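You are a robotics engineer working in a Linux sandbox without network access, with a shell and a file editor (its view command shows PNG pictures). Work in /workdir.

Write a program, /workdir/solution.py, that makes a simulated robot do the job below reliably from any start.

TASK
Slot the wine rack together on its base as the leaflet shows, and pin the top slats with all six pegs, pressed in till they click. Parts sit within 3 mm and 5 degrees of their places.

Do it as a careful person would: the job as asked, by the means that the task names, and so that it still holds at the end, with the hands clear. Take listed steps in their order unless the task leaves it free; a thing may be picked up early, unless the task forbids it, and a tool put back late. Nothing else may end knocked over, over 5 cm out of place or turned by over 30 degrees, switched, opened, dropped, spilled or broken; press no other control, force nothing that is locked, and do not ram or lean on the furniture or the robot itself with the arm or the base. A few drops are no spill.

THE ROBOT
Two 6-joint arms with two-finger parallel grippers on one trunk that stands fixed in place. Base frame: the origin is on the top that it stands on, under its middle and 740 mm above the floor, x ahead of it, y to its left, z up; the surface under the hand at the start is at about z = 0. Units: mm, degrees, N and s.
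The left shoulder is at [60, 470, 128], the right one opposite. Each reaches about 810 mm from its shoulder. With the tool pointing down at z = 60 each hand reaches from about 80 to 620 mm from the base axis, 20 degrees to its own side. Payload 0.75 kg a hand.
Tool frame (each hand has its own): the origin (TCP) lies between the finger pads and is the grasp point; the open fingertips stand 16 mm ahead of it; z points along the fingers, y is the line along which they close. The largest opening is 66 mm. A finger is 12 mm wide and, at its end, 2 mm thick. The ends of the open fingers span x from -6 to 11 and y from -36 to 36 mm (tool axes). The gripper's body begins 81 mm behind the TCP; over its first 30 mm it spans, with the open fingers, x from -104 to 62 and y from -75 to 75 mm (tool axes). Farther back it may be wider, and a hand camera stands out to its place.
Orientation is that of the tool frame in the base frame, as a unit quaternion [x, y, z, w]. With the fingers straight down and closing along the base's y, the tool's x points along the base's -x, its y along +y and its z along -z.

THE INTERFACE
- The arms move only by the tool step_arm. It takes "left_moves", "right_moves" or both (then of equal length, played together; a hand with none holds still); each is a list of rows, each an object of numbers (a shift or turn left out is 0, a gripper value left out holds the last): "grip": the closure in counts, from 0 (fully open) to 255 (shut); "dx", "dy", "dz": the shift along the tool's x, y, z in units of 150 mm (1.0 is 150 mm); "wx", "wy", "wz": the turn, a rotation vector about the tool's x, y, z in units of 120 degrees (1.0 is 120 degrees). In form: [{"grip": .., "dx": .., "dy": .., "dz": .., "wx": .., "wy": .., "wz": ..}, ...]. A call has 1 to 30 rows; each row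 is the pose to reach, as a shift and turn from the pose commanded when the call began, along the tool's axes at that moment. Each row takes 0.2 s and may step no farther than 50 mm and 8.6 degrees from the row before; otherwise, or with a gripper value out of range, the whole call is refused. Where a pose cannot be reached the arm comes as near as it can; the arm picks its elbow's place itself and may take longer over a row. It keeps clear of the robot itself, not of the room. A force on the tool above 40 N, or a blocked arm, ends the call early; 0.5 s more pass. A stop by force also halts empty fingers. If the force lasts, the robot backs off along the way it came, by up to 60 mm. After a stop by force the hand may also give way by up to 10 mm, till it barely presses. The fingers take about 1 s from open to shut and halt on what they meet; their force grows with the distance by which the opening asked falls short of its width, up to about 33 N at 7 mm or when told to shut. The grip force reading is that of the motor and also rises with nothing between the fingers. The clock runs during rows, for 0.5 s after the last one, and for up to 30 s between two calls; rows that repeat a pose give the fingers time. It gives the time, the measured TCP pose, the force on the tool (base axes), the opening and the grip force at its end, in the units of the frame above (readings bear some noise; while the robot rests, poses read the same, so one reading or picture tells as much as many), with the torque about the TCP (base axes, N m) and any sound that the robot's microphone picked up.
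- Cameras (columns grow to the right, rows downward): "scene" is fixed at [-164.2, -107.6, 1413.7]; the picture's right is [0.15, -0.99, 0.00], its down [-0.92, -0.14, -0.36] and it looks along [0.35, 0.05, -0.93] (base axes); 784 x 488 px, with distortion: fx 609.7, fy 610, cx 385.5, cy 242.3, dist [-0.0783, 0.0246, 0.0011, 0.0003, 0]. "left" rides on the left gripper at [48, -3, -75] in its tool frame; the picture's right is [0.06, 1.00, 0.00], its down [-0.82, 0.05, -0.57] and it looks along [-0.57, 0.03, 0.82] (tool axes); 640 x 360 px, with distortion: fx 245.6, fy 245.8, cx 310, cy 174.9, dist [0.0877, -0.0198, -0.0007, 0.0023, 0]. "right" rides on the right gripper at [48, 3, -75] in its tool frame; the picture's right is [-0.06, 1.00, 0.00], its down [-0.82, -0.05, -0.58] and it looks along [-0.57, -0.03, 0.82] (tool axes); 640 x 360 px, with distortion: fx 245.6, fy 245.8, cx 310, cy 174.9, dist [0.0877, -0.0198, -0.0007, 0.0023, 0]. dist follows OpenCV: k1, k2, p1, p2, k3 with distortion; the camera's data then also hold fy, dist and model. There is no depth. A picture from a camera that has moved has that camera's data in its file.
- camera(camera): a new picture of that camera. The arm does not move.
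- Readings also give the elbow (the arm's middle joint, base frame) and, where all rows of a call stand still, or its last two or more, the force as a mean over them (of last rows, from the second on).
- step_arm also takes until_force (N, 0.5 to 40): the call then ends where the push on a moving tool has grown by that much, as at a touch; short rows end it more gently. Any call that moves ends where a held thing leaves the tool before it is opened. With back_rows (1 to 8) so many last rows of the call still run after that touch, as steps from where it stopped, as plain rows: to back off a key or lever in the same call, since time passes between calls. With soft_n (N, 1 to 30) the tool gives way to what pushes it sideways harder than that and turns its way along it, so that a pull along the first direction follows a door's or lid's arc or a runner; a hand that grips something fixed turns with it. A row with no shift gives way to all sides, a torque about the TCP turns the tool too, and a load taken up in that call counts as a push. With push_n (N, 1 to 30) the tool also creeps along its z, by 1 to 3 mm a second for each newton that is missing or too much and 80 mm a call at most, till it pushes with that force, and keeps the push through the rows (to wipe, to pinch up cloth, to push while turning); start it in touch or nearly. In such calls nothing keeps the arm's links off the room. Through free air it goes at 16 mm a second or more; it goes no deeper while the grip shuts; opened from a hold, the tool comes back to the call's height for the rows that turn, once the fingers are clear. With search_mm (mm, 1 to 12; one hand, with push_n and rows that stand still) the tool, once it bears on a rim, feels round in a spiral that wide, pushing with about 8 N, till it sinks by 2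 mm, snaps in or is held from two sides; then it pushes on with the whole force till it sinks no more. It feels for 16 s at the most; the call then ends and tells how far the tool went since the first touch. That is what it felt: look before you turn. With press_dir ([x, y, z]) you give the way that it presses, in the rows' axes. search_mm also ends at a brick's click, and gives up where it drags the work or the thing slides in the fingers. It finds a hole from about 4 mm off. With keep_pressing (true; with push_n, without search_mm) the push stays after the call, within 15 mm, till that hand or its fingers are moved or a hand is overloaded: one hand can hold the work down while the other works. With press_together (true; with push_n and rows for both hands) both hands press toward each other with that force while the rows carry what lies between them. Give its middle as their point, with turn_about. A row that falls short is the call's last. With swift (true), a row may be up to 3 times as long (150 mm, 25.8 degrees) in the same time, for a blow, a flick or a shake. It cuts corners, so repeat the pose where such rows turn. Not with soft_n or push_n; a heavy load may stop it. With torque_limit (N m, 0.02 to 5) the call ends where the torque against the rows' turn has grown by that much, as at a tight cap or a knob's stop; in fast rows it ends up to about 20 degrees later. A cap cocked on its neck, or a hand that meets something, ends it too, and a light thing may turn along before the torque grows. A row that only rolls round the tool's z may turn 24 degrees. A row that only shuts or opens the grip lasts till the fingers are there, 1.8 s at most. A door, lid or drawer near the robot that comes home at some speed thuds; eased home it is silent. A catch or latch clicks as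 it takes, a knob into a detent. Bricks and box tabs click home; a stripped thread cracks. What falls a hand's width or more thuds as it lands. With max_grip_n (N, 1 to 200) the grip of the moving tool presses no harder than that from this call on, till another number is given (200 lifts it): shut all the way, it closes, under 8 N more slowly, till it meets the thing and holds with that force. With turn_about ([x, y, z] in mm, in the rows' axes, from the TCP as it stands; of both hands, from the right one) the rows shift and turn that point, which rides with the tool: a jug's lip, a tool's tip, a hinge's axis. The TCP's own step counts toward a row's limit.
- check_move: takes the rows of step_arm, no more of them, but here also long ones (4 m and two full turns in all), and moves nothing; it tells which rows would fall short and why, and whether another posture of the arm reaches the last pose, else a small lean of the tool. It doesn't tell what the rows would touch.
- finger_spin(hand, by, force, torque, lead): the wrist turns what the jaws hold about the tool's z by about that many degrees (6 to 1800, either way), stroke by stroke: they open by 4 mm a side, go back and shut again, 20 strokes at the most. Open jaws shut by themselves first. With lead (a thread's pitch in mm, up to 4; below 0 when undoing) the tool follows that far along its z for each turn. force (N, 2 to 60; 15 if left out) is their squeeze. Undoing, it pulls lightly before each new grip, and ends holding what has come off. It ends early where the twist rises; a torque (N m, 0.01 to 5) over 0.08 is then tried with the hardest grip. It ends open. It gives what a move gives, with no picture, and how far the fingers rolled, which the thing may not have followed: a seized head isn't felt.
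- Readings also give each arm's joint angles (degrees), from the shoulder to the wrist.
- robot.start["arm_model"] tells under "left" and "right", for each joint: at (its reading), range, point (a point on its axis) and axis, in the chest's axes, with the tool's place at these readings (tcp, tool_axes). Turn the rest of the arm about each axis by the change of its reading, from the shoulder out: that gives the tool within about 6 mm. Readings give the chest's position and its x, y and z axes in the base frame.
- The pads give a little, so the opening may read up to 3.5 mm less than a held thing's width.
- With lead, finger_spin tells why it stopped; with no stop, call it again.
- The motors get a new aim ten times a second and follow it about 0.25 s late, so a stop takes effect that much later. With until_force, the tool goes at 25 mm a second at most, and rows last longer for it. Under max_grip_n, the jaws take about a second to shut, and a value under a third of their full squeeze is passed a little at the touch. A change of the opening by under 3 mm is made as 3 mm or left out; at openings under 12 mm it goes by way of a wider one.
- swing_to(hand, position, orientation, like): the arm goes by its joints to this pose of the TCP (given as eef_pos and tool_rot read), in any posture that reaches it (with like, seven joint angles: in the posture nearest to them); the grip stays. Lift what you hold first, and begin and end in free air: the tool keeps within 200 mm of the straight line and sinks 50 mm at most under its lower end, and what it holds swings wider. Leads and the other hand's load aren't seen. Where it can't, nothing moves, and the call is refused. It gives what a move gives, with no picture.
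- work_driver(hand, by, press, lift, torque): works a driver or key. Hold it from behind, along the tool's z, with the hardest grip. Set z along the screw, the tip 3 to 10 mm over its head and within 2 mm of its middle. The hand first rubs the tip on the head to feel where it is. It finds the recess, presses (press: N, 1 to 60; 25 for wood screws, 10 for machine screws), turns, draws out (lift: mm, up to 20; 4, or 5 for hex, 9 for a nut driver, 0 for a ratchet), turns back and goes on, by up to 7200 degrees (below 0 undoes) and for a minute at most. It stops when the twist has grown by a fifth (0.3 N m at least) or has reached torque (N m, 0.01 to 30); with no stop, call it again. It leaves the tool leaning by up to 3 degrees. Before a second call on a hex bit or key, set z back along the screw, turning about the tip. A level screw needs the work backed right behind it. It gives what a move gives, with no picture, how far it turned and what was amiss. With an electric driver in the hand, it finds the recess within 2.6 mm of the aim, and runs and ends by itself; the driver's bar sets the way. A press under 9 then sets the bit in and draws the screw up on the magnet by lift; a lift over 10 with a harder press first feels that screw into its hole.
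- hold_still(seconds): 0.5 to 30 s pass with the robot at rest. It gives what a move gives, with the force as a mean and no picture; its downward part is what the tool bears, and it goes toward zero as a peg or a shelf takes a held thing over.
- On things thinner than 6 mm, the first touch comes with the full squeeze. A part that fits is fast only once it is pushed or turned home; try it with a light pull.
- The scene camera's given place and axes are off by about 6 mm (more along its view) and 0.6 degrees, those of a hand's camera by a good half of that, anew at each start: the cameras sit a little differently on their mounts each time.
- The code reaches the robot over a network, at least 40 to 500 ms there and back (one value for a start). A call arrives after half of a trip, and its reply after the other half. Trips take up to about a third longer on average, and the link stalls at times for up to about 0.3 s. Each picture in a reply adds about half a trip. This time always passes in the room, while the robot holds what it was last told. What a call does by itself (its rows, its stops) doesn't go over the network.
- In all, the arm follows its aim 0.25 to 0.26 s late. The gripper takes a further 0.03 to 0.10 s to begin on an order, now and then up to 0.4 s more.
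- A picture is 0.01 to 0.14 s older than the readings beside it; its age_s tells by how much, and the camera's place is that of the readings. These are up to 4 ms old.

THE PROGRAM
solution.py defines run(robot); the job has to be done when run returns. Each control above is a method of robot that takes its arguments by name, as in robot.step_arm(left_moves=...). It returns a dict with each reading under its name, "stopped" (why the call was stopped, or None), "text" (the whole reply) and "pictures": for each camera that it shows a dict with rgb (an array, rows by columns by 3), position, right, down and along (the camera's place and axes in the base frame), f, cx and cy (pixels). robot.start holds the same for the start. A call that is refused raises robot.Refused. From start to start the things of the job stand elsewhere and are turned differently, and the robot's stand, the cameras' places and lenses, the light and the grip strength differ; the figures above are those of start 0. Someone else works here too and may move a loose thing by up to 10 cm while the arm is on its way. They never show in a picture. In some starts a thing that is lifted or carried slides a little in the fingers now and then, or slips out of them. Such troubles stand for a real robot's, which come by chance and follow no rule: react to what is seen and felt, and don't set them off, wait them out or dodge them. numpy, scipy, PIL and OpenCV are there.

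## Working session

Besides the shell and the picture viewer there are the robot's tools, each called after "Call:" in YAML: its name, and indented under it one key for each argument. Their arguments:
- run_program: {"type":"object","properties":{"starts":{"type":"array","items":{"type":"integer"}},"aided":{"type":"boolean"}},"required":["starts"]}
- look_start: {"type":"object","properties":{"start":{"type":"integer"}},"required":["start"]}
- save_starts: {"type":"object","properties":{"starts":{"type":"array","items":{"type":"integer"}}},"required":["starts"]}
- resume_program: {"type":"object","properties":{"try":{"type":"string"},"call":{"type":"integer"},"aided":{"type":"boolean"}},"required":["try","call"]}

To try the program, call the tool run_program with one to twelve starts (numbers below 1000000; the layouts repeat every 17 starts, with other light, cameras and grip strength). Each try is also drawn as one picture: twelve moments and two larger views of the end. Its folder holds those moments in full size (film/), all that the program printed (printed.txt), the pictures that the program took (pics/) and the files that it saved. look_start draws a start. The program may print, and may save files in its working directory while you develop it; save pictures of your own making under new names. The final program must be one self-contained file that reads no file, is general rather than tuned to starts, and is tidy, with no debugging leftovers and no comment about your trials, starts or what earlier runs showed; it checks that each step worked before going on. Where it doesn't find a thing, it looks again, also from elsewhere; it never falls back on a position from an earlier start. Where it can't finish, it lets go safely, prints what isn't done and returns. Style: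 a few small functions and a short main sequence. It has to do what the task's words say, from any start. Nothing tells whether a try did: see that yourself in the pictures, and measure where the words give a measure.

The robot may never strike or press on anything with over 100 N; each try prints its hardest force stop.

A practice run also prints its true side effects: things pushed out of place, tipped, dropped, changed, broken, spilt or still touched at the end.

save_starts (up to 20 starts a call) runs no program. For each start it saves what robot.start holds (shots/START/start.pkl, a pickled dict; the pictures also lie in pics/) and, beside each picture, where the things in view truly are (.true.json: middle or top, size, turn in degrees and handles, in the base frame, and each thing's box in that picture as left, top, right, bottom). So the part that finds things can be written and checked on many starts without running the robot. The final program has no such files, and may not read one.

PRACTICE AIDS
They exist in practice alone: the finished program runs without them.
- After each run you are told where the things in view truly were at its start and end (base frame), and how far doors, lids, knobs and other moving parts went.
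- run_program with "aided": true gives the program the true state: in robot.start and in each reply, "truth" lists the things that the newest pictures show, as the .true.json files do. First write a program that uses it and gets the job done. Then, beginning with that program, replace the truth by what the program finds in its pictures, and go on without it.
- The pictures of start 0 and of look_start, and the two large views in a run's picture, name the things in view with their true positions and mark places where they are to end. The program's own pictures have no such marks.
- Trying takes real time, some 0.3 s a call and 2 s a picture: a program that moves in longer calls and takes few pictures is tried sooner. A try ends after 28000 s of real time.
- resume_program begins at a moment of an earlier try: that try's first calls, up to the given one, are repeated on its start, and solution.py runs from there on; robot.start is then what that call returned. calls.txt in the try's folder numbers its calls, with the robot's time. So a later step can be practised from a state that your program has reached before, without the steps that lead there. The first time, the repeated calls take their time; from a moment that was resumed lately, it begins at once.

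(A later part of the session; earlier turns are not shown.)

```bash
cd /workdir; cat src/d_vision.py
```

```text
# ---------------------------------------------------------------- seeing

def lookup(image, pixels):
    flat = pixels.reshape(-1, pixels.shape[-2], 2).astype(np.float32)
    found = cv2.remap(image, flat, None, cv2.INTER_LINEAR, borderMode=cv2.BORDER_REPLICATE)
    return found.reshape(pixels.shape[:-1] + image.shape[2:])


def ramp(value, low, high):
    return np.clip((value - low) / (high - low), 0, 1)


def hidden(eye, points, solids, margin=0.0):
    """Tells which points lie behind any of the posed solids."""
    out, along = np.zeros(len(points), bool), 0.02 + 0.96 * np.linspace(0, 1, 12) ** 1.5
    for solid, T in solids:
        into = inverse(T @ solid.T)
        p = apply(into, points)
        ray = apply(into, eye) - p + 1e-9
        a, b = (solid.low - margin - p) / ray, (solid.high + margin - p) / ray
        near, far = np.minimum(a, b), np.maximum(a, b)
        enter = np.maximum(np.maximum(near[:, 0], near[:, 1]), np.maximum(near[:, 2], 0))
        leave = np.minimum(np.minimum(far[:, 0], far[:, 1]), np.minimum(far[:, 2], 1))
        i = np.flatnonzero((leave > enter) & ~out)
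        if len(i):
            t = enter[i, None] + (leave - enter)[i, None] * along
            out[i] = solid.distance(p[i, None] + t[..., None] * ray[i, None]).min(1) < margin - 0.1
    return out


class Part:
    DOUBT = np.zeros(6)

    def __init__(self, kind):
        self.kind, self.T, self.slot, self.home = kind, None, None, False

    def solids(self):
        return [(solid, self.T) for solid in self.kind.solids]

    def middle(self):
        return apply(self.T, self.kind.middle)

    def nudge(self, step):
        self.T = self.T @ twist(step)


class Sight:
    """A picture with its camera model."""
    DOUBT = np.array([0.3, 0.3, 0.3, 0.06, 0.06, 0.06])

    def __init__(self, owner, picture, arms):
        self.owner, self.q = owner, owner.posture_at(picture)
        self.postures = [(arm, arm.q) for arm in arms]
        self.focal = np.array([picture['f'], picture['fy']], np.float32)
        self.centre = np.array([picture['cx'], picture['cy']], np.float32)
        self.distortion = [float(k) for k in picture['dist'][:4]]
        self.image = cv2.GaussianBlur(picture['rgb'].astype(np.float32), (0, 0), 0.6)
        self.size, self.wobble = np.array(self.image.shape[1::-1]), np.eye(4)
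        self.nudge(np.zeros(6))

    def nudge(self, step):
        self.wobble = self.wobble @ twist(step)
        T, self.leverage = self.owner.camera(self.q)
        self.T = T @ self.wobble

    def pixels(self, local):
        depth = np.maximum(local[..., 2], 1)
        x, y = local[..., 0] / depth, local[..., 1] / depth
        k1, k2, p1, p2 = self.distortion
        r = np.minimum(x * x + y * y, 2.6)
        a, xy = 1 + r * (k1 + k2 * r), 2 * x * y
        return np.stack([x * a + p1 * xy + p2 * (r + 2 * x * x),
                         y * a + p2 * xy + p1 * (r + 2 * y * y)], -1) * self.focal + self.centre

    def project(self, points):
        return self.pixels(apply(inverse(self.T).astype(points.dtype), points))

    def shows(self, pixels, border=3):
        u, v = pixels[..., 0], pixels[..., 1]
        return (u > border) & (v > border) & (u < self.size[0] - 1 - border) & (v < self.size[1] - 1 - border)

    def table_colours(self):
        x, y = combinations(np.arange(150, 550, 10.0), np.arange(-550, 551, 10.0))
        pixels = self.project(np.c_[x, y, 0 * x])
        colours = lookup(self.image, pixels)[self.shows(pixels)]
        return colours[(colours[:, 1] > 70) & (colours[:, 1] < 220)]

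    def classify(self, table):
        """Maps how much each pixel looks like light wood, dark wood and bare table."""
        smooth = cv2.GaussianBlur(self.image, (0, 0), 0.7)
        red, green, blue = cv2.split(cv2.log((smooth + 10) / (table + 10).astype(np.float32)))
        redness, yellowness = red - green, green - blue
        glare, gloom = ramp(smooth[..., 0], 225, 245), 1 - ramp(green, -0.7, -0.3)
        light = ramp(yellowness - 0.5 * np.maximum(redness, 0) + 0.05 * glare - 0.06 * gloom, 0.07, 0.15)
        dark = (1 - light) * ramp(redness, 0.05, 0.11) * ramp(redness - yellowness, 0.02, 0.08)
        self.classes = cv2.merge([light, dark, (1 - light - dark) * ramp(green, -0.9, -0.65)])

    def trace(self, parts, others=()):
        """For each part, the edge samples that this camera can see."""
        facing = [self.facing_edges(part) for part in parts]
        points = np.vstack([apply(p.T, E[:, :3] + 0.4 * unit(E[:, 6:9] + E[:, 9:12])) for p, E in zip(parts, facing)])
        eye = self.T[:3, 3]
        robot = [s for arm, q in self.postures for s in arm.solids(q) if s[0].distance(apply(inverse(s[1]), eye)) > 4]
        clear = ~hidden(eye, points, robot, 1.5)
        clear[clear] = ~hidden(eye, points[clear], [s for part in [*parts, *others] for s in part.solids()])
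        groups = np.split(clear, np.cumsum([len(E) for E in facing])[:-1])
        return [Trace(self, part, E[keep]) for part, E, keep in zip(parts, facing, groups) if keep.sum() > 3]

    def facing_edges(self, part):
        E, A = part.kind.edges, inverse(self.T) @ part.T
        view = unit(inverse(A)[:3, 3] - E[:, :3])
        one, other = (view * E[:, 6:9]).sum(1), (view * E[:, 9:12]).sum(1)
        outline = (one > 0) != (other > 0)
        crease = ((E[:, 6:9] * E[:, 9:12]).sum(1) < 0.8) & (np.minimum(one, other) > 0.1)
        local = apply(A, E[:, :3])
        return np.c_[E, outline][(outline | crease) & (local[:, 2] > 20) & self.shows(self.pixels(local))]


class Trace:
    """The visible edges of one part in one picture."""

    def __init__(self, sight, part, edges):
        self.sight, self.part, self.edges = sight, part, edges
        self.outline, self.matched = edges[:, 13], 0.0
        self.place()

    def place(self):
        E, pixels = self.edges, self.sight.pixels
        self.A = inverse(self.sight.T) @ self.part.T
        self.local, R = apply(self.A, E[:, :3]), self.A[:3, :3].T
        self.at = pixels(self.local)
        along = pixels(self.local + 0.5 * E[:, 3:6] @ R) - self.at
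        outward = pixels(self.local + 0.2 * (E[:, 6:9] + E[:, 9:12]) @ R) - self.at
        normal = unit(along)[:, ::-1] * [1, -1]
        self.normal = normal * np.where((outward * normal).sum(1) < 0, -1, 1)[:, None]
        self.weight = np.minimum(norm(along) * E[:, 12] / 2, 1.5)

    def evidence(self, moves, reach):
        """How well the edges would lie on the picture after each of these moves in the camera's axes."""
        pick = slice(None, None, 1 + len(self.edges) * len(moves) // 40000)
        moves = moves.astype(np.float32)
        at = self.sight.pixels(self.local[pick].astype(np.float32) @ np.swapaxes(moves[:, :3, :3], 1, 2)
                               + moves[:, None, :3, 3])
        step = (reach * self.normal[pick]).astype(np.float32)
        anything, colour = np.ones(3, 'f'), np.eye(3, dtype='f')[self.part.kind.colour]
        change = np.abs(lookup(self.sight.image, at - step) - lookup(self.sight.image, at + step)) @ anything
        inner, outer = (lookup(self.sight.classes, at + k * step) for k in (-1, 1))
        edge = outer @ anything * change / (change + 60) + outer @ (anything - colour) * self.outline[pick]
        score = inner @ colour * edge - 0.3 * inner @ (anything - colour)
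        return (score * self.sight.shows(at, 0)) @ self.weight[pick] * pick.step

    def match(self, spread):
        """Distances to the nearest fitting edges in the picture, and how clear those are."""
        reach = int(np.ceil(2.5 * spread)) + 3
        steps = np.arange(-reach, reach + 1)
        normal = self.normal[:, None]
        line, beside = self.at[:, None] + steps[:, None] * normal, 1.2 * normal[..., ::-1] * [-1, 1]
        colours = sum(lookup(self.sight.image, line + k * beside) for k in (-1, 0, 1)) / 3
        slope = norm(colours[:, 2:] - colours[:, :-2])
        contrast = (slope / ((colours[:, 2:] + colours[:, :-2]).sum(2) / 4 + 40))[:, 1:-1] ** 2
        inside = lookup(self.sight.classes, line[:, 2:-2] - 2 * normal)[..., self.part.kind.colour]
        peak = (slope[:, 1:-1] >= slope[:, :-2]) & (slope[:, 1:-1] > slope[:, 2:])
        clarity = contrast / (contrast + 0.01) * (0.15 + 0.85 * inside) * peak
        best = (clarity * np.exp(-0.5 * (steps[2:-2] / (spread + 0.5)) ** 2)).argmax(1)
        row = np.arange(len(best))
        a, m, c = slope[row, best], slope[row, best + 1], slope[row, best + 2]
        fine = np.clip(0.5 * (a - c) / np.minimum(a - 2 * m + c, -1e-6), -0.5, 0.5)
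        return steps[2:-2][best] + fine, clarity[row, best]

    def equations(self, spread):
        """Normal equations for a small twist of the part in its own axes."""
        self.place()
        error, clarity = self.match(spread)
        weight = self.weight * clarity / (1 + (error / (0.6 * spread)) ** 2)
        self.matched = self.weight @ ((np.abs(error) < 1) * ramp(clarity, 0.05, 0.3))
        moved = self.sight.pixels(self.local + 0.1 * self.A[:3, :3].T[:, None])
        slope = 10 * ((moved - self.at) * self.normal).sum(2).T
        J = np.c_[slope, np.radians(np.cross(self.edges[:, :3], slope))]
        return J.T * weight @ J, J.T @ (weight * error)


def best_step(score, covariance, reaches, samples, seed=0):
    """Searches the likely steps for the one that scores best, at ever finer scales."""
    random, best = np.random.default_rng(seed), np.zeros(len(covariance))
    centre = best
    for reach in reaches:
        steps = random.multivariate_normal(centre, covariance, samples, method='eigh', check_valid='ignore')
        steps[:2] = best, centre
        elite = steps[np.argsort(-score(steps, reach))[:samples // 16]]
        best, centre = elite[0], elite[:len(elite) // 2].mean(0)
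        covariance = 0.8 * (elite - centre).T @ (elite - centre) / len(elite) + 0.1 * covariance
    return best


class Belief:
    """A Kalman filter over the cameras' true geometry and the poses of all parts."""

    def __init__(self, things):
        ends = np.cumsum([len(thing.DOUBT) for thing in things])
        self.slots = {thing: np.arange(end - len(thing.DOUBT), end) for thing, end in zip(things, ends)}
        self.P, self.strayed = np.zeros((ends[-1], ends[-1])), np.zeros(ends[-1])
        for thing in things:
            self.forget(thing, np.diag(thing.DOUBT ** 2))

    def covariance(self, thing):
        return self.P[np.ix_(self.slots[thing], self.slots[thing])]

    def forget(self, thing, covariance):
        i = self.slots[thing]
        self.P[i], self.P[:, i], self.strayed[i] = 0, 0, 0
        self.P[np.ix_(i, i)] = covariance + 1e-5 * np.eye(len(i))

    def push(self, thing, step):
        thing.nudge(step)
        self.strayed = self.strayed.copy()
        self.strayed[self.slots[thing]] += step

    def loosen(self, parts, doubt, frame):
        """Allows for the parts having moved together by about doubt, in the axes of frame."""
        G = np.zeros((len(self.P), 6))
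        for part in parts:
            G[self.slots[part]] = carry_over(inverse(frame) @ part.T) * doubt
        self.P += G @ G.T

    def update(self, traces, spreads, keep=True):
        """Fits everything to the traced edges; with keep, the filter also grows surer."""
        sights = list(dict.fromkeys(trace.sight for trace in traces))
        known = len(self.P)
        slots = {**self.slots, **{s: known + 6 * k + np.arange(6) for k, s in enumerate(sights)}}
        prior = np.diag(np.r_[np.zeros(known), np.tile(Sight.DOUBT ** -2, len(sights))])
        prior[:known, :known] = np.linalg.inv(self.P)
        total = np.r_[self.strayed, np.ravel([untwist(s.wobble) for s in sights])]
        for spread in spreads:
            H, b = prior.copy(), -prior @ total
            for trace in traces:
                h, g = trace.equations(spread)
                back = -carry_over(trace.A)
                J = np.c_[np.eye(6), back, back @ trace.sight.leverage] / spread
                i = np.r_[slots[trace.part], slots[trace.sight], slots[trace.sight.owner]]
                H[np.ix_(i, i)] += J.T @ h @ J
                b[i] += J.T @ g / spread
            step = np.linalg.solve(H, b)
            total += step
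            for thing, i in slots.items():
                if getattr(thing, 'T', True) is not None:
                    thing.nudge(step[i])
        self.strayed = total[:known] * (not keep)
        if keep:
            P = np.linalg.inv(H)[:known, :known]
            self.P = (P + P.T) / 2


def agreement(traces, part=None):
    """The share of the traced edges, or of one part's, that was found in the pictures, and their amount."""
    traces = [trace for trace in traces if part in (None, trace.part)]
    amount = sum(trace.weight.sum() for trace in traces)
    return sum(trace.matched for trace in traces) / (amount + 1e-9), amount
```

```bash
cd /workdir; cat src/e_find.py
```

```text
# ---------------------------------------------------------------- finding parts on the table

CELL, CORNER, CELLS = 3.0, np.array([-12.0, -720.0]), (272, 496)


def unexplained(sight, known):
    """The picture's class maps without what the known parts account for."""
    classes = sight.classes.copy()
    for part in known:
        local = apply(inverse(sight.T) @ part.T, part.kind.points)
        if (local[:, 2] > 30).all():
            mask = np.zeros(classes.shape[:2], np.uint8)
            outline = cv2.convexHull(np.round(sight.pixels(local)).astype(np.int32))
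            cv2.polylines(cv2.fillConvexPoly(mask, outline, 1), [outline], True, 1, 4)
            classes[mask > 0, :BARE] = 0
    return classes


def votes(sights, maps, colour, level):
    """From -1 to 1 for each cell at this height: is it filled with this colour, as seen from all sides?"""
    x, y = np.meshgrid(*((np.arange(n // 4) * 4 + 1.5) * CELL + c for n, c in zip(CELLS, CORNER)))
    total = np.zeros(CELLS[::-1] + (3,), np.float32)
    for sight, classes in zip(sights, maps):
        pixels = sight.project(np.dstack([x, y, 0 * x + level]).astype(np.float32))
        total += cv2.remap(classes, cv2.resize(pixels, CELLS), None, cv2.INTER_LINEAR)
    return (total[..., colour] - total[..., BARE]) / (total.sum(2) + 0.7)


def stencils(kind, rest):
    """For a few heights, weights that reward the part's section and punish the space round it."""
    reach = int(norm(apply(rest, kind.edges[:, :3])[:, :2]).max() / CELL) + 6
    x, y = np.meshgrid(*[np.arange(-reach, reach + 1) * CELL] * 2)
    top = apply(rest, kind.edges[:, :3])[:, 2].max()
    levels = (0.35 * top, 0.8 * top, top + 22)
    distances = [distance_to(kind.wood, apply(inverse(rest), np.dstack([x, y, 0 * x + z]))) for z in levels]
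    near = cv2.dilate(np.uint8(np.minimum(*distances[:2]) < 0), np.ones((9, 9), np.uint8)) > 0
    out = []
    for level, distance in zip(levels, distances):
        inside, ring = distance < 0, near & (distance > 3)
        weights = inside / max(inside.sum(), 1) - 0.5 * ring / ring.sum()
        out.append((level, np.float32(weights * (0.4 if inside.any() else 0.2) * 1.4)))
    return out


def candidates(sights, known, kind, rest):
    """Likely poses of a part of this kind on the table, best first."""
    maps = [unexplained(sight, known) for sight in sights]
    layers = [(votes(sights, maps, kind.colour, level), weights) for level, weights in stencils(kind, rest)]
    headings = {PEG: range(0, 360, 15), LEAFLET: range(-130, -49, 3)}.get(kind, range(0, 180, 3))
    best, best_heading = np.full(CELLS[::-1], -9, np.float32), np.zeros(CELLS[::-1])
    for heading in headings:
        score = 0
        for layer, weights in layers:
            M = cv2.getRotationMatrix2D((len(weights) // 2,) * 2, -heading, 1)
            score += cv2.filter2D(layer, -1, cv2.warpAffine(weights, M, weights.shape), borderType=cv2.BORDER_CONSTANT)
        best_heading[score > best] = heading
        best = np.maximum(best, score)
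    j, i = np.nonzero((best == cv2.dilate(best, np.ones((7, 7), np.uint8))) & (best > 0.05))
    order = np.argsort(-best[j, i])[:40]
    i, j = i[order], j[order]
    return shift(CORNER[0] + CELL * i, CORNER[1] + CELL * j) @ turn('z', best_heading[j, i]) @ rest


def overlap(part, others):
    """How deep the part reaches into any of the others."""
    return max([-distance_to(b.kind.solids, apply(inverse(b.T) @ a.T, a.kind.inner_points)).min()
                for other in others for a, b in ((part, other), (other, part))], default=-99)


def remember(*things):
    return [(thing, dict(vars(thing))) for thing in things]


def restore(states):
    for thing, state in states:
        vars(thing).update(state)


class Scene:
    """The parts, the cameras, and what is believed about them."""

    def __init__(self, start):
        self.arms = [Arm('left', 1, start), Arm('right', -1, start)]
        self.overview = SceneCamera(start)
        self.parts = [Part(kind) for kind, count in (
            (BASE, 1), (HOLDER, 1), (DRILLED, 2), (NOTCHED, 2), (RAIL, 4), (SLAT, 3), (LEAFLET, 1), (PEG, 6))
            for _ in range(count)]
        self.base, self.table_colour, self.random = self.parts[0], {}, np.random.default_rng(0)
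        self.belief = Belief([*self.arms, self.overview, *self.parts])

    def known(self, but=()):
        return [part for part in self.parts if part.T is not None and part not in but]

    def loose(self):
        return [part for part in self.known() if part.kind in HOLDS and not part.home]

    def rack(self):
        return [self.base] + [part for part in self.known() if part.slot is not None]

    def solids(self, but=()):
        return [solid for part in self.known([*but, *(arm.load for arm in self.arms)]) for solid in part.solids()]

    def other(self, arm):
        return self.arms[arm is self.arms[0]]

    def room(self, arm, solids, other_at=None):
        """What this arm has to keep clear of; the other arm is taken to be parked unless its posture is given."""
        other = self.other(arm)
        return Room(TABLE + FIXTURES + solids + other.solids(other.parked() if other_at is None else other_at))

    def set_down(self, part, T, doubt):
        """Takes the part to be resting at about T."""
        part.T = T
        self.belief.forget(part, 0)
        self.slide([part], doubt)

    def slide(self, parts, doubt):
        """Allows for the parts having slid over the table together by about doubt."""
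        heading = 120 / norm(parts[0].kind.high - parts[0].kind.low)
        self.belief.loosen(parts, doubt * np.array([1, 1, 0.01, 0.005, 0.005, heading]), shift(*parts[0].middle()))

    def traces(self, sights, parts):
        return [trace for sight in sights for trace in sight.trace(parts, self.known(parts))]

    def realign(self, parts, sights, reaches, covariance=None, samples=200):
        """Moves doubtful parts together to where they fit these pictures best, and tells how well."""
        traces = sorted(self.traces(sights, parts), key=lambda trace: -trace.weight.sum())[:4 + 2 * len(parts)]
        frame = parts[0].T
        views = [inverse(trace.sight.T) @ frame for trace in traces]

        def score(steps, reach):
            moves = twist(steps)
            return sum(t.evidence(A @ moves @ inverse(A), reach) for t, A in zip(traces, views)) + np.zeros(len(steps))

        best = best_step(score, self.belief.covariance(parts[0]) if covariance is None else covariance, reaches, samples)
        for part in parts:
            part.T = frame @ twist(best) @ inverse(frame) @ part.T
        return score(best[None], 1.5)[0] / (agreement(traces)[1] + 20)

    def learn_colours(self, sights):
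        for owner in (*self.arms, self.overview):
            colours = np.vstack([sight.table_colours() for sight in sights if sight.owner is owner])
            redness = colours[:, 0] / colours[:, 1]
            self.table_colour[owner] = np.median(colours[redness < np.percentile(redness, 50)], 0)
        for sight in sights:
            sight.classify(self.table_colour[sight.owner])

    def calibrate(self, owner, sights, seed=0):
        """Learns a camera's true geometry from its pictures of the known parts; tells how well they fit then."""
        for share, reaches in ((1.0, (14, 12, 10, 8, 6)), (0.1, (6, 5, 4, 3, 2, 2))):
            traces = self.traces(sights, self.known())
            step = best_step(lambda steps, reach: sum(t.evidence(twist(-steps @ t.sight.leverage.T), reach)
                                                      for t in traces) + np.zeros(len(steps)),
                             share * self.belief.covariance(owner), reaches, 400, seed)
            self.belief.push(owner, step)
            for sight in sights:
                sight.nudge(np.zeros(6))
        self.belief.update(self.traces(sights, self.known()), (3, 2, 2), keep=False)
        traces = self.traces(sights, self.known())
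        self.belief.update(traces, (1.5, 1, 1), keep=False)
        return agreement(traces)[0]

    def find_base(self, sights):
        """Finds the base in the overview and calibrates both arms on it."""
        overviews, guesses = [sight for sight in sights if sight.owner is self.overview], []
        for source in (overviews, sights):
            for T in candidates(source, [], BASE, BASE.rest)[:4]:
                self.set_down(self.base, T, 15.0)
                guesses.append((self.realign([self.base], overviews[-2:], (6, 4, 2.5, 1.5)), self.base.T))
        for _, T in sorted(guesses, key=lambda guess: -guess[0])[:3]:
            self.set_down(self.base, T, 15.0)
            before = remember(self.belief, self.overview, *self.arms, *sights)
            self.belief.update(self.traces(overviews, [self.base]), (2, 1, 1))
            if all(self.calibrate_surely(arm, [s for s in sights if s.owner is arm]) for arm in self.arms):
                return
            restore(before)
        self.base.T = None

    def calibrate_surely(self, arm, sights):
        things = self.belief, self.base, self.overview, *self.arms, *sights
        before, tries = remember(*things), []
        while len(tries) < 5 and not any(fit > 0.75 for fit, _ in tries):
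            restore(before)
            tries.append((self.calibrate(arm, sights, len(tries)), remember(*things)))
        fit, state = max(tries, key=lambda attempt: attempt[0])
        restore(state)
        self.belief.update(self.traces(sights, [self.base]), (1,))
        return fit > 0.55

    def place_missing(self, sights, rejected):
        """Puts each missing part on the best free candidate."""
        for kind in dict.fromkeys(part.kind for part in self.parts if part.T is None):
            found = iter(candidates(sights, self.known(), kind, kind.rest))
            for part in [p for p in self.parts if p.kind is kind and p.T is None]:
                for T in found:
                    self.set_down(part, T, 3.0)
                    if overlap(part, self.known([part])) < (1.5 if kind is PEG else 2.5 if kind is SLAT else 3.5) and not any(
                            k is kind and norm(part.middle() - at) < 10 for k, at in rejected):
                        self.fit_candidate(part, sights)
                        break
                else:
                    part.T = None

    def fit_candidate(self, part, sights):
        about, fits = shift(*part.middle()), []
        for T in [part.T] + [about @ turn('z', 180) @ inverse(about) @ part.T] * (part.kind is PEG):
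            self.set_down(part, T, 6.0 if part.kind in (PEG, LEAFLET) else 2.5)
            fits.append((self.realign([part], sights, (4, 2.5, 1.5)), part.T))
        self.set_down(part, max(fits, key=lambda fit: fit[0])[1], 3.0)

    def sort_boards(self, boards, sights):
        """Tells the drilled boards from the notched ones by their top edges."""
        def fit(part, kind):
            guess = Part(kind)
            guess.T = part.T
            traces = [trace for sight in sights for trace in sight.trace([guess], self.known([part]))]
            for trace in traces:
                trace.equations(1)
            return agreement(traces)[0]

        kinds = sorted((part.kind for part in boards), key=lambda kind: kind is NOTCHED)
        for part, kind in zip(sorted(boards, key=lambda p: fit(p, NOTCHED) - fit(p, DRILLED)), kinds):
            part.kind = kind

    def recalibrate_overview(self, sights):
        self.belief.forget(self.overview, np.diag(self.overview.DOUBT ** 2) / 4)
        overviews = [sight for sight in sights if sight.owner is self.overview]
        self.calibrate(self.overview, overviews[-1:])
        self.belief.update(self.traces(overviews, self.known()), (1,))

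    def find(self, sights):
        """Looks for all missing parts in these pictures, and keeps those that fit."""
        rejected = []
        for _ in range(4):
            missing = [part for part in self.parts if part.T is None]
            self.place_missing(sights, rejected)
            fresh = [part for part in missing if part.T is not None]
            self.belief.update(self.traces(sights, self.known()), (2, 1.5), keep=False)
            self.sort_boards([part for part in fresh if part.kind in (NOTCHED, DRILLED)], sights)
            for part in fresh:
                if part.kind is not PEG:
                    self.realign([part], sights, (2.5, 1.5), np.diag([64.0, 0, 0, 0, 0, 0]), 50)
            traces = self.traces(sights, self.known())
            self.belief.update(traces, (1.5, 1, 1), keep=False)
            for part in fresh:
                share, amount = agreement(traces, part)
                if share < 0.45 or amount < 15:
                    rejected.append((part.kind, part.middle()))
                    part.T = None
            if len(self.known()) == len(self.parts) or not fresh:
                break
        self.belief.update([trace for trace in traces if trace.part.T is not None], (1,))

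    def follow(self, sights, doubtful=()):
        """Follows all parts in new pictures; those that are no longer where they were count as missing."""
        for part in self.known(self.rack() + [arm.load for arm in self.arms]):
            self.slide([part], 0.15)
        self.slide(self.rack(), 0.3)
        for arm in self.arms:
            self.belief.P[arm_joints := self.belief.slots[arm][:6], arm_joints] += 0.01 ** 2
        for part in doubtful:
            self.realign([part], sights, (6, 4, 2.5, 1.5))
        traces = self.traces(sights, self.known())
        self.belief.update(traces, (2.5, 1.5, 1, 1))
        for part in self.astray(traces):
            self.chase(part, sights)
        return traces

    def astray(self, traces):
        fits = [(part, *agreement(traces, part)) for part in self.known()]
        return [part for part, share, amount in fits if (share < 0.22 and amount > 25 if part.kind is PEG else
                                                         share < 0.35 and amount > 60)]

    def chase(self, part, sights):
        """Seeks a part near to where it was."""
        group = self.rack() if part is self.base else [part]
        if any(arm.load is part for arm in self.arms) or part.slot is not None:
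            self.belief.loosen(group, np.array([4, 2, 4, 2, 6, 2]) * [1, 1, 1, *[1 + 2 * (part.kind is PEG)] * 3],
                               part.T @ shift(*part.kind.middle))
        else:
            self.slide(group, 7.0)
        self.realign(group, sights, (10, 7, 5, 3, 2, 1.5), samples=300)
        traces = self.traces(sights, group)
        self.belief.update(traces, (2.5, 1.5, 1, 1))
        if part in self.astray(traces):
            part.T, part.slot, part.home = None, None, False
```

```bash
cd /workdir; cat src/f_plan.py src/g_rack.py
```

```text
# ---------------------------------------------------------------- keeping clear

def cloud(hull, spacing):
    """Points spread over the skin of a convex solid."""
    corners = hull.corners
    points = (corners + np.linspace(0, 1, 41)[:, None, None, None] * (corners[:, None] - corners)).reshape(-1, 3)
    points = points[hull.distance(points) > -1]
    return np.vstack([corners, points[np.unique(np.round(points / spacing), axis=0, return_index=True)[1]]])


FINGER_CLOUDS = [cloud(hull, 11) for hull in FINGERS]
LINK_CLOUDS = [(frame, cloud(hull, 18 if frame == 5 else 32), 3 if frame == 5 else 10)
               for frame, hull in LINKS if frame > 1]
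TABLE = [(box_hull((-60, -900, -300), (900, 900, -3)), np.eye(4))]
FIXTURES = [(box_hull(low, high), np.eye(4)) for low, high in (
    ((815, -900, 0), (900, 900, 900)), ((-300, 780, 0), (900, 900, 900)), ((-300, -900, 0), (900, -780, 900)),
    ((-300, -50, 0), (48, 50, 900)), ((-300, -200, 250), (0, 200, 900)))] + [
    (round_hull([(radius, 0), (radius, height)]), shift(60, y))
    for y in (470, -470) for radius, height in ((108, 12), (68, 78), (52, 160))]


def bodies(arm, q, opening):
    """The moving pieces of an arm in these postures, each as points, poses and extra room wanted."""
    F = arm.frames(q)
    out = [(points, F[5] @ shift(0, side * opening / 2), 0) for points, side in zip(FINGER_CLOUDS, (1, -1))]
    out += [(points, F[frame], extra) for frame, points, extra in LINK_CLOUDS]
    return out + ([(arm.load.kind.points, F[5] @ arm.grip, 0)] if arm.load else [])


class Room:
    """Posed solids to keep clear of."""

    def __init__(self, solids):
        self.solids = [solid for solid, _ in solids]
        self.into = inverse(np.array([T @ solid.T for solid, T in solids]))
        self.low, self.high = (np.array([[getattr(s, end)] for s in self.solids]) for end in ('low', 'high'))

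    def gaps(self, pieces, enough=25.0):
        """How near the pieces come to anything, for each of their poses."""
        gap = np.full(len(pieces[0][1]), enough)
        for points, poses, extra in pieces:
            middle = (points.min(0) + points.max(0)) / 2
            local = (poses @ np.r_[middle, 1] @ np.swapaxes(self.into, 1, 2))[..., :3]
            rough = norm(local - np.clip(local, self.low, self.high)) - norm(points - middle).max() - extra
            for k in np.flatnonzero((rough < gap).any(1)):
                near = np.flatnonzero((rough[k] < gap) & (gap > 0))
                A = self.into[k] @ poses[near]
                exact = self.solids[k].distance(points @ np.swapaxes(A[:, :3, :3], 1, 2) + A[:, None, :3, 3])
                gap[near] = np.minimum(gap[near], exact.min(1) - extra)
        return gap


LEVERS = np.array([10, 10, 8, 4, 5, 2.5])


def between(a, b, step=10.0):
    return np.linspace(a, b, 2 + int(norm((b - a) * LEVERS) / step))


def stopovers(arm, ends, spread, random, count=150):
    """Random postures above both ends of a way and in between."""
    far = random.uniform(0, 1, (count, 1, 1))
    moves = far * (random.normal(0, 45 * spread, (count, 2, 3)) + [0, 0, 220])
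    backed = arm.frames(ends)[5] @ shift(0, 0, -100 * far[..., 0] * random.uniform(0, 1, (count, 2)))
    above = arm.solve(shift(*np.moveaxis(moves, -1, 0)) @ backed)
    first, last = np.where(np.isnan(above), ends, above).swapaxes(0, 1)
    q = (first + random.uniform(-0.1, 1.1, (3, count, 1)) * (last - first)).reshape(-1, 6)
    q = np.vstack([*above, q + spread * random.normal([0, -12, -8, 0, 0, 0], [6, 14, 14, 8, 12, 15], q.shape)])
    return q[np.all((q > LOWEST) & (q < HIGHEST), 1)]


def shortest_way(nodes, passable):
    """Indices that lead from node 0 to node 1, trying each link only when it is wanted."""
    lengths, checked = norm((nodes[:, None] - nodes) * LEVERS) + 1, set()
    lengths[lengths > np.sort(lengths, 1)[:, :20].max(1, keepdims=True)] = np.inf
    for _ in range(150):
        before, way = dijkstra(lengths, directed=False, indices=1, return_predecessors=True)[1], [0]
        while before[way[-1]] >= 0:
            way.append(before[way[-1]])
        blocked = [link for link in zip(way, way[1:]) if link not in checked and not passable(*nodes[list(link)])]
        checked.update(zip(way, way[1:]))
        if not blocked:
            return way[:len(way) * (len(way) > 1)]
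        for a, b in blocked:
            lengths[a, b] = lengths[b, a] = np.inf


def route(arm, goal, room):
    """Postures that lead the arm to the goal clear of the room."""
    random, ends = np.random.default_rng(0), np.array([arm.q, goal])
    if np.isnan(goal).any():
        raise NoWay('out of reach of the %s arm' % arm.name)
    end_gaps = room.gaps(bodies(arm, ends, arm.width))

    def clear(q):
        wanted = 0.7 * end_gaps - 1 + 0.06 * norm((q[:, None] - ends) * LEVERS)
        return room.gaps(bodies(arm, q, arm.width), 21.0) >= np.minimum(wanted.min(1), 20)

    def passable(a, b):
        return clear(between(a, b)).all()

    if passable(*ends):
        return ends
    for spread in (0.7, 1.0, 1.5, 2.0):
        q = stopovers(arm, ends, spread, random)
        nodes = np.vstack([ends, q[clear(q)]])
        way = shortest_way(nodes, passable)
        if way:
            short = [0]
            while short[-1] < len(way) - 1:
                short.append(next(k for k in range(len(way) - 1, short[-1], -1)
                                  if k == short[-1] + 1 or passable(nodes[way[short[-1]]], nodes[way[k]])))
            return nodes[way][short]
    raise NoWay('no way for the %s arm' % arm.name)


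# ---------------------------------------------------------------- choosing grasps

def backed_off(tool):
    """Where the empty hand comes from and goes back to."""
    return shift(0, 0, 12) @ tool @ shift(0, 0, -38)


def lifted(tool):
    return shift(0, 0, 30) @ tool


class Holds:
    """Ways to hold one kind of part: tool poses in the part's frame, with their openings and costs."""

    def __init__(self, kind, thickness, tools, openings, costs, rough=False):
        tools = tools @ shift(-TIP_X)
        hand = [(points, tools, extra) for frame, points, extra in LINK_CLOUDS if frame == 5]
        free = Room([(solid, np.eye(4)) for solid in kind.solids]).gaps(hand) > 3
        self.thickness, self.tools = thickness, tools[free]
        self.openings, self.costs, self.rough = (a[free] for a in np.broadcast_arrays(openings, costs, rough))


def upright_holds(kind, offsets):
    """Rails and boards are held by their faces; where it is tight, nearer to the top and opened less."""
    x, lean, spin, tight = combinations(offsets, np.arange(-60, 61, 10.0), (0, 180), (0, 1))
    tools = pointing(x, 0, kind.high[2] - 17 + 5 * tight, 0, lean, spin) @ shift(0, 0, -5 * tight)
    return Holds(kind, 15, tools, 28 - 5 * tight, (lean / 40) ** 2 + (x / 40) ** 2 + 2 * tight)


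def slat_holds():
    x, lean, spin = combinations((-60, -30, 0, 30, 60), np.arange(-60, 61, 10.0), (0, 180))
    tips = pointing(x, 0, 2 + TIP_WIDTH / 2 * np.abs(np.sin(np.radians(lean))), 0, lean, spin)
    return Holds(SLAT, 40, tips @ shift(0, 0, -16), 49, (lean / 40) ** 2 + (x / 40) ** 2)


def peg_holds():
    """Pegs are held by the head. Held askew, by the shaft or end to end, one can only be brought nearer."""
    ways = [(33, skew, 28, abs(skew) / 10) for skew in range(-20, 21, 10)]
    ways += [(15, skew, 22 + abs(skew) / 4, 2 + (skew / 30) ** 2) for skew in range(-60, 61, 10)]
    ways += [(19.5, skew, 50, 3 + abs(abs(skew) - 90) / 5) for skew in (-80, -70, 70, 80, 90)]
    way, back, lean, spin = combinations(range(len(ways)), (0, 180), np.arange(0, 56, 5.0), (0, 180))
    along, skew, opening, cost = np.array(ways)[way].T
    x, _, z = apply(PEG.rest, along[:, None] * [0, 0, 1]).T
    beyond = (z - 1.5 - TIP_WIDTH / 2 * np.sin(np.radians(lean))) / np.cos(np.radians(lean))
    tools = pointing(x, 0, z, 180 + skew + back, lean, spin) @ shift(0, 0, beyond - 16)
    rough = (cost > 0) | (back > 0)
    return Holds(PEG, 16, inverse(PEG.rest) @ tools, opening, ((lean - 30 * ~rough) / 40) ** 2 + cost, rough)


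HOLDS = {RAIL: upright_holds(RAIL, (-84, 0, 84)), SLAT: slat_holds(), PEG: peg_holds(),
         **{kind: upright_holds(kind, (-30, 0, 30)) for kind in (NOTCHED, DRILLED)}}


def rate(arm, tools, openings, room=None):
    """How awkward it is to come to each of these tool poses; infinite where it cannot be done."""
    shape, tools = tools.shape[:-2], tools.reshape(-1, 4, 4)
    q = arm.solve(np.array([tools, lifted(tools), backed_off(tools)]))
    cost = (6 / (np.minimum(q - LOWEST, HIGHEST - q).min(0) + 3)).sum(1) + np.ptp(q, axis=0).max(1) / 30
    able = np.ptp(q, axis=0).max(1) < 35
    if room and able.any():
        opening = np.tile(np.broadcast_to(openings, shape).ravel()[able], 3)
        gap = room.gaps(bodies(arm, q[:, able].reshape(-1, 6), opening), 8.0).reshape(3, -1).min(0)
        cost[able] += np.where(gap > 2.5, 2 / np.maximum(gap - 2, 0.5), np.inf)
    return np.where(able, cost, np.inf).reshape(shape)


def rate_holds(arm, kind, poses, room, chosen):
    """For each pose of a part and each hold, what it costs; holds not chosen are left infinite."""
    holds = HOLDS[kind]
    costs = np.full((len(poses), len(holds.costs)), np.inf)
    costs[:, chosen] = rate(arm, poses[:, None] @ holds.tools[chosen], holds.openings[chosen], room)
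    return costs + holds.costs / 2


# ---------------------------------------------------------------- the rack

def board_slots(z):
    return shift(np.array([-HALF_SPAN, HALF_SPAN]), 0, z) @ turn('z', 90)


RAIL_ROWS, SLAT_ROWS = np.array([-RAIL_GAP, RAIL_GAP]), np.array([-SLAT_PITCH, 0, SLAT_PITCH])
STAGES = [(kind, list(slots)) for kind, slots in (
    (RAIL, shift(0, RAIL_ROWS, 20)), (NOTCHED, board_slots(60)), (RAIL, shift(0, RAIL_ROWS, 120)),
    (DRILLED, board_slots(160)), (SLAT, shift(0, SLAT_ROWS, 233)),
    (PEG, shift(*combinations((-HALF_SPAN, HALF_SPAN), SLAT_ROWS), 217)))]
PEG_PROUD, PEG_TOP = 14.0, np.array([0, 0, 38.0])


def joints(xs, ys, z):
    return np.stack(combinations(xs, ys, [z]), 1)


# Where each kind of part bears on what lies under it, and where it bears the next ones.
ENDS = (-HALF_SPAN, HALF_SPAN)
FEET = {RAIL: joints(ENDS, 0, 8), NOTCHED: joints(RAIL_ROWS, 0, 8), DRILLED: joints(RAIL_ROWS, 0, 8),
        SLAT: joints(ENDS, 0, 0), PEG: joints(0, 0, 28)}
SEATS = {BASE: joints(ENDS, RAIL_ROWS, 28), RAIL: joints(ENDS, 0, 48), NOTCHED: joints(RAIL_ROWS, 0, 68),
         DRILLED: joints(SLAT_ROWS, 0, 73), SLAT: joints(ENDS, 0, 12)}


def fitted_slot(scene, kind, slot):
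    """The pose of a slot, going by where the parts under it truly are."""
    T = scene.base.T @ slot
    seats = np.vstack([apply(part.T, SEATS[part.kind]) for part in scene.rack() if part.kind in SEATS])
    seats = apply(inverse(T), seats)
    off = np.array([min(seats - foot, key=norm) for foot in FEET[kind]])
    off *= norm(off)[:, None] < 5
    skew = (off[-1, 1] - off[0, 1]) / (np.ptp(FEET[kind][:, 0]) + 1e-9)
    return T @ shift(*off.mean(0)) @ turn('z', np.degrees(skew))


def misfit(scene, part, slot):
    """How far the part's feet are from their seats, along the slot's axes."""
    feet = apply(inverse(fitted_slot(scene, part.kind, slot)) @ part.T, FEET[part.kind])
    return np.abs(feet[np.argsort(feet[:, 0])] - FEET[part.kind]).max(0)


def turned_about(kind, T):
    """The poses in which a part of this kind is let go in the slot T."""
    if kind is PEG:
        return T @ shift(0, 0, PEG_PROUD) @ turn('z', np.arange(0, 360, 15.0))
    return T @ turn('z', np.array([0, 180.0]))


class Carry:
    """A plan to take a part with one hold and to let it go at a pose."""

    def __init__(self, cost, arm, part, hold, goal, slot=None):
        self.cost, self.arm, self.part, self.goal, self.slot = cost, arm, part, goal, slot
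        self.tool, self.opening = HOLDS[part.kind].tools[hold], HOLDS[part.kind].openings[hold]


def cheapest(plans):
    return min((plan for plan in plans if plan and plan.cost < np.inf), key=lambda plan: plan.cost, default=None)


def rate_picks(scene, part, solids, rough=False):
    chosen = ~HOLDS[part.kind].rough | rough
    return {arm: rate_holds(arm, part.kind, part.T[None], scene.room(arm, solids), chosen)[0] for arm in scene.arms}


def rate_slot(scene, kind, slot, solids):
    """For each arm and hold, the cost of the best way to put a part into this slot, and its pose then."""
    poses, out = turned_about(kind, scene.base.T @ slot), {}
    for arm in scene.arms:
        costs = rate_holds(arm, kind, poses, scene.room(arm, solids), ~HOLDS[kind].rough)
        out[arm] = costs.min(0), poses[costs.argmin(0)]
    return out


def plan_carry(scene, parts, slots):
    """The easiest way to get one of the parts into one of the slots, or else to where that is easier."""
    kind, solids, plans = parts[0].kind, scene.solids(), []
    places = [rate_slot(scene, kind, slot, solids) for slot in slots]
    for part in parts:
        for arm, pick in rate_picks(scene, part, solids).items():
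            for slot, (place, poses) in zip(slots, (rated[arm] for rated in places)):
                hold = np.argmin(pick + place)
                plans.append(Carry(pick[hold] + place[hold], arm, part, hold, poses[hold], slot))
    best = cheapest(plans)
    if best and best.cost < 9:
        return best
    return cheapest([best] + [plan_relay(scene, part, places, scene.solids([part])) for part in parts])


def plan_relay(scene, part, places, later):
    """A move to a spot on the table from which, amid the later solids, the part can go to one of the places."""
    kind, others = part.kind, scene.solids([part])
    picks = rate_picks(scene, part, scene.solids(), rough=True)
    onward = {arm: np.min([rated[arm][0] for rated in places], 0) for arm in scene.arms}
    if min(cost.min() for cost in picks.values()) == np.inf:
        return None
    x, y, heading = scene.random.uniform((110, -420, 0), (560, 420, 360), (6000, 3)).T
    spots = shift(x, y) @ turn('z', heading) @ kind.rest
    gaps = Room(FIXTURES + others + later).gaps([(kind.points[::3], spots, 0)], 40.0)
    spots, crowding = spots[gaps > 12], 20 / gaps[gaps > 12]

    def leg(costs, poses, solids):
        best = {arm: (cost <= np.sort(cost)[5]) & (cost < np.inf) for arm, cost in costs.items()}
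        return np.array([cost + rate_holds(arm, kind, poses, solids and scene.room(arm, solids), best[arm])
                         for arm, cost in costs.items()])

    hope = leg(picks, spots, None).min((0, 2)) + leg(onward, spots, None).min((0, 2)) + crowding
    for batch in np.array_split(np.argsort(hope)[:720], 6):
        total = leg(picks, spots[batch], others) + (leg(onward, spots[batch], later).min((0, 2)) + crowding[batch])[:, None]
        if total.size and total.min() < np.inf:
            arm, spot, hold = np.unravel_index(np.argmin(total), total.shape)
            return Carry(0.7 * total.min() + 4, scene.arms[arm], part, hold, spots[batch[spot]])


def plan_press(scene, peg):
    """The arm that can best press on this peg's head, and its pose then with the head at the origin."""
    tools = pointing(0, 0, 0, *combinations(np.arange(0, 360, 15.0), np.arange(0, 71, 10.0), (0, 90, 180, 270)))
    corners = joints((TIP_X - TIP_WIDTH / 2, TIP_X + TIP_WIDTH / 2), (-2, 2), 16) @ np.swapaxes(tools[:, :3, :3], 1, 2)
    lowest = corners[..., 2:] < corners[..., 2:].min(1, keepdims=True) + 0.3
    tools[:, :3, 3] = -(corners * lowest).sum(1) / lowest.sum(1)
    heads = shift(*apply(scene.base.T @ peg.slot, PEG_TOP)) @ shift(0, 0, np.array([[0], [12]]))
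    costs = np.array([rate(arm, heads @ tools, 0, scene.room(arm, scene.solids([peg]))).max(0) + 8 * (1 + tools[:, 2, 2])
                      for arm in scene.arms])
    if costs.min() == np.inf:
        raise NoWay('a peg cannot be pressed')
    arm, way = np.unravel_index(np.argmin(costs), costs.shape)
    return scene.arms[arm], tools[way]


def plan_clearing(scene, part):
    """A move for a part that would be hard to get at once the rack has grown; None if there is no need."""
    order = [kind for kind, _ in STAGES]
    staying = [s for p in scene.known() if p.kind not in order[:order.index(part.kind) + 1] for s in p.solids()]
    slots = [T for kind, slots in STAGES if kind is part.kind for T in slots]
    height = slots[-1][2, 3] + part.kind.high[2]
    later = staying + [(box_hull((-135, -95, 0), (135, 95, height)), scene.base.T)]
    now, then = (min(cost.min() for cost in rate_picks(scene, part, solids, True).values()) for solids in (staying, later))
    if then > now + 1:
        return plan_relay(scene, part, [rate_slot(scene, part.kind, T, staying) for T in slots], later)
```

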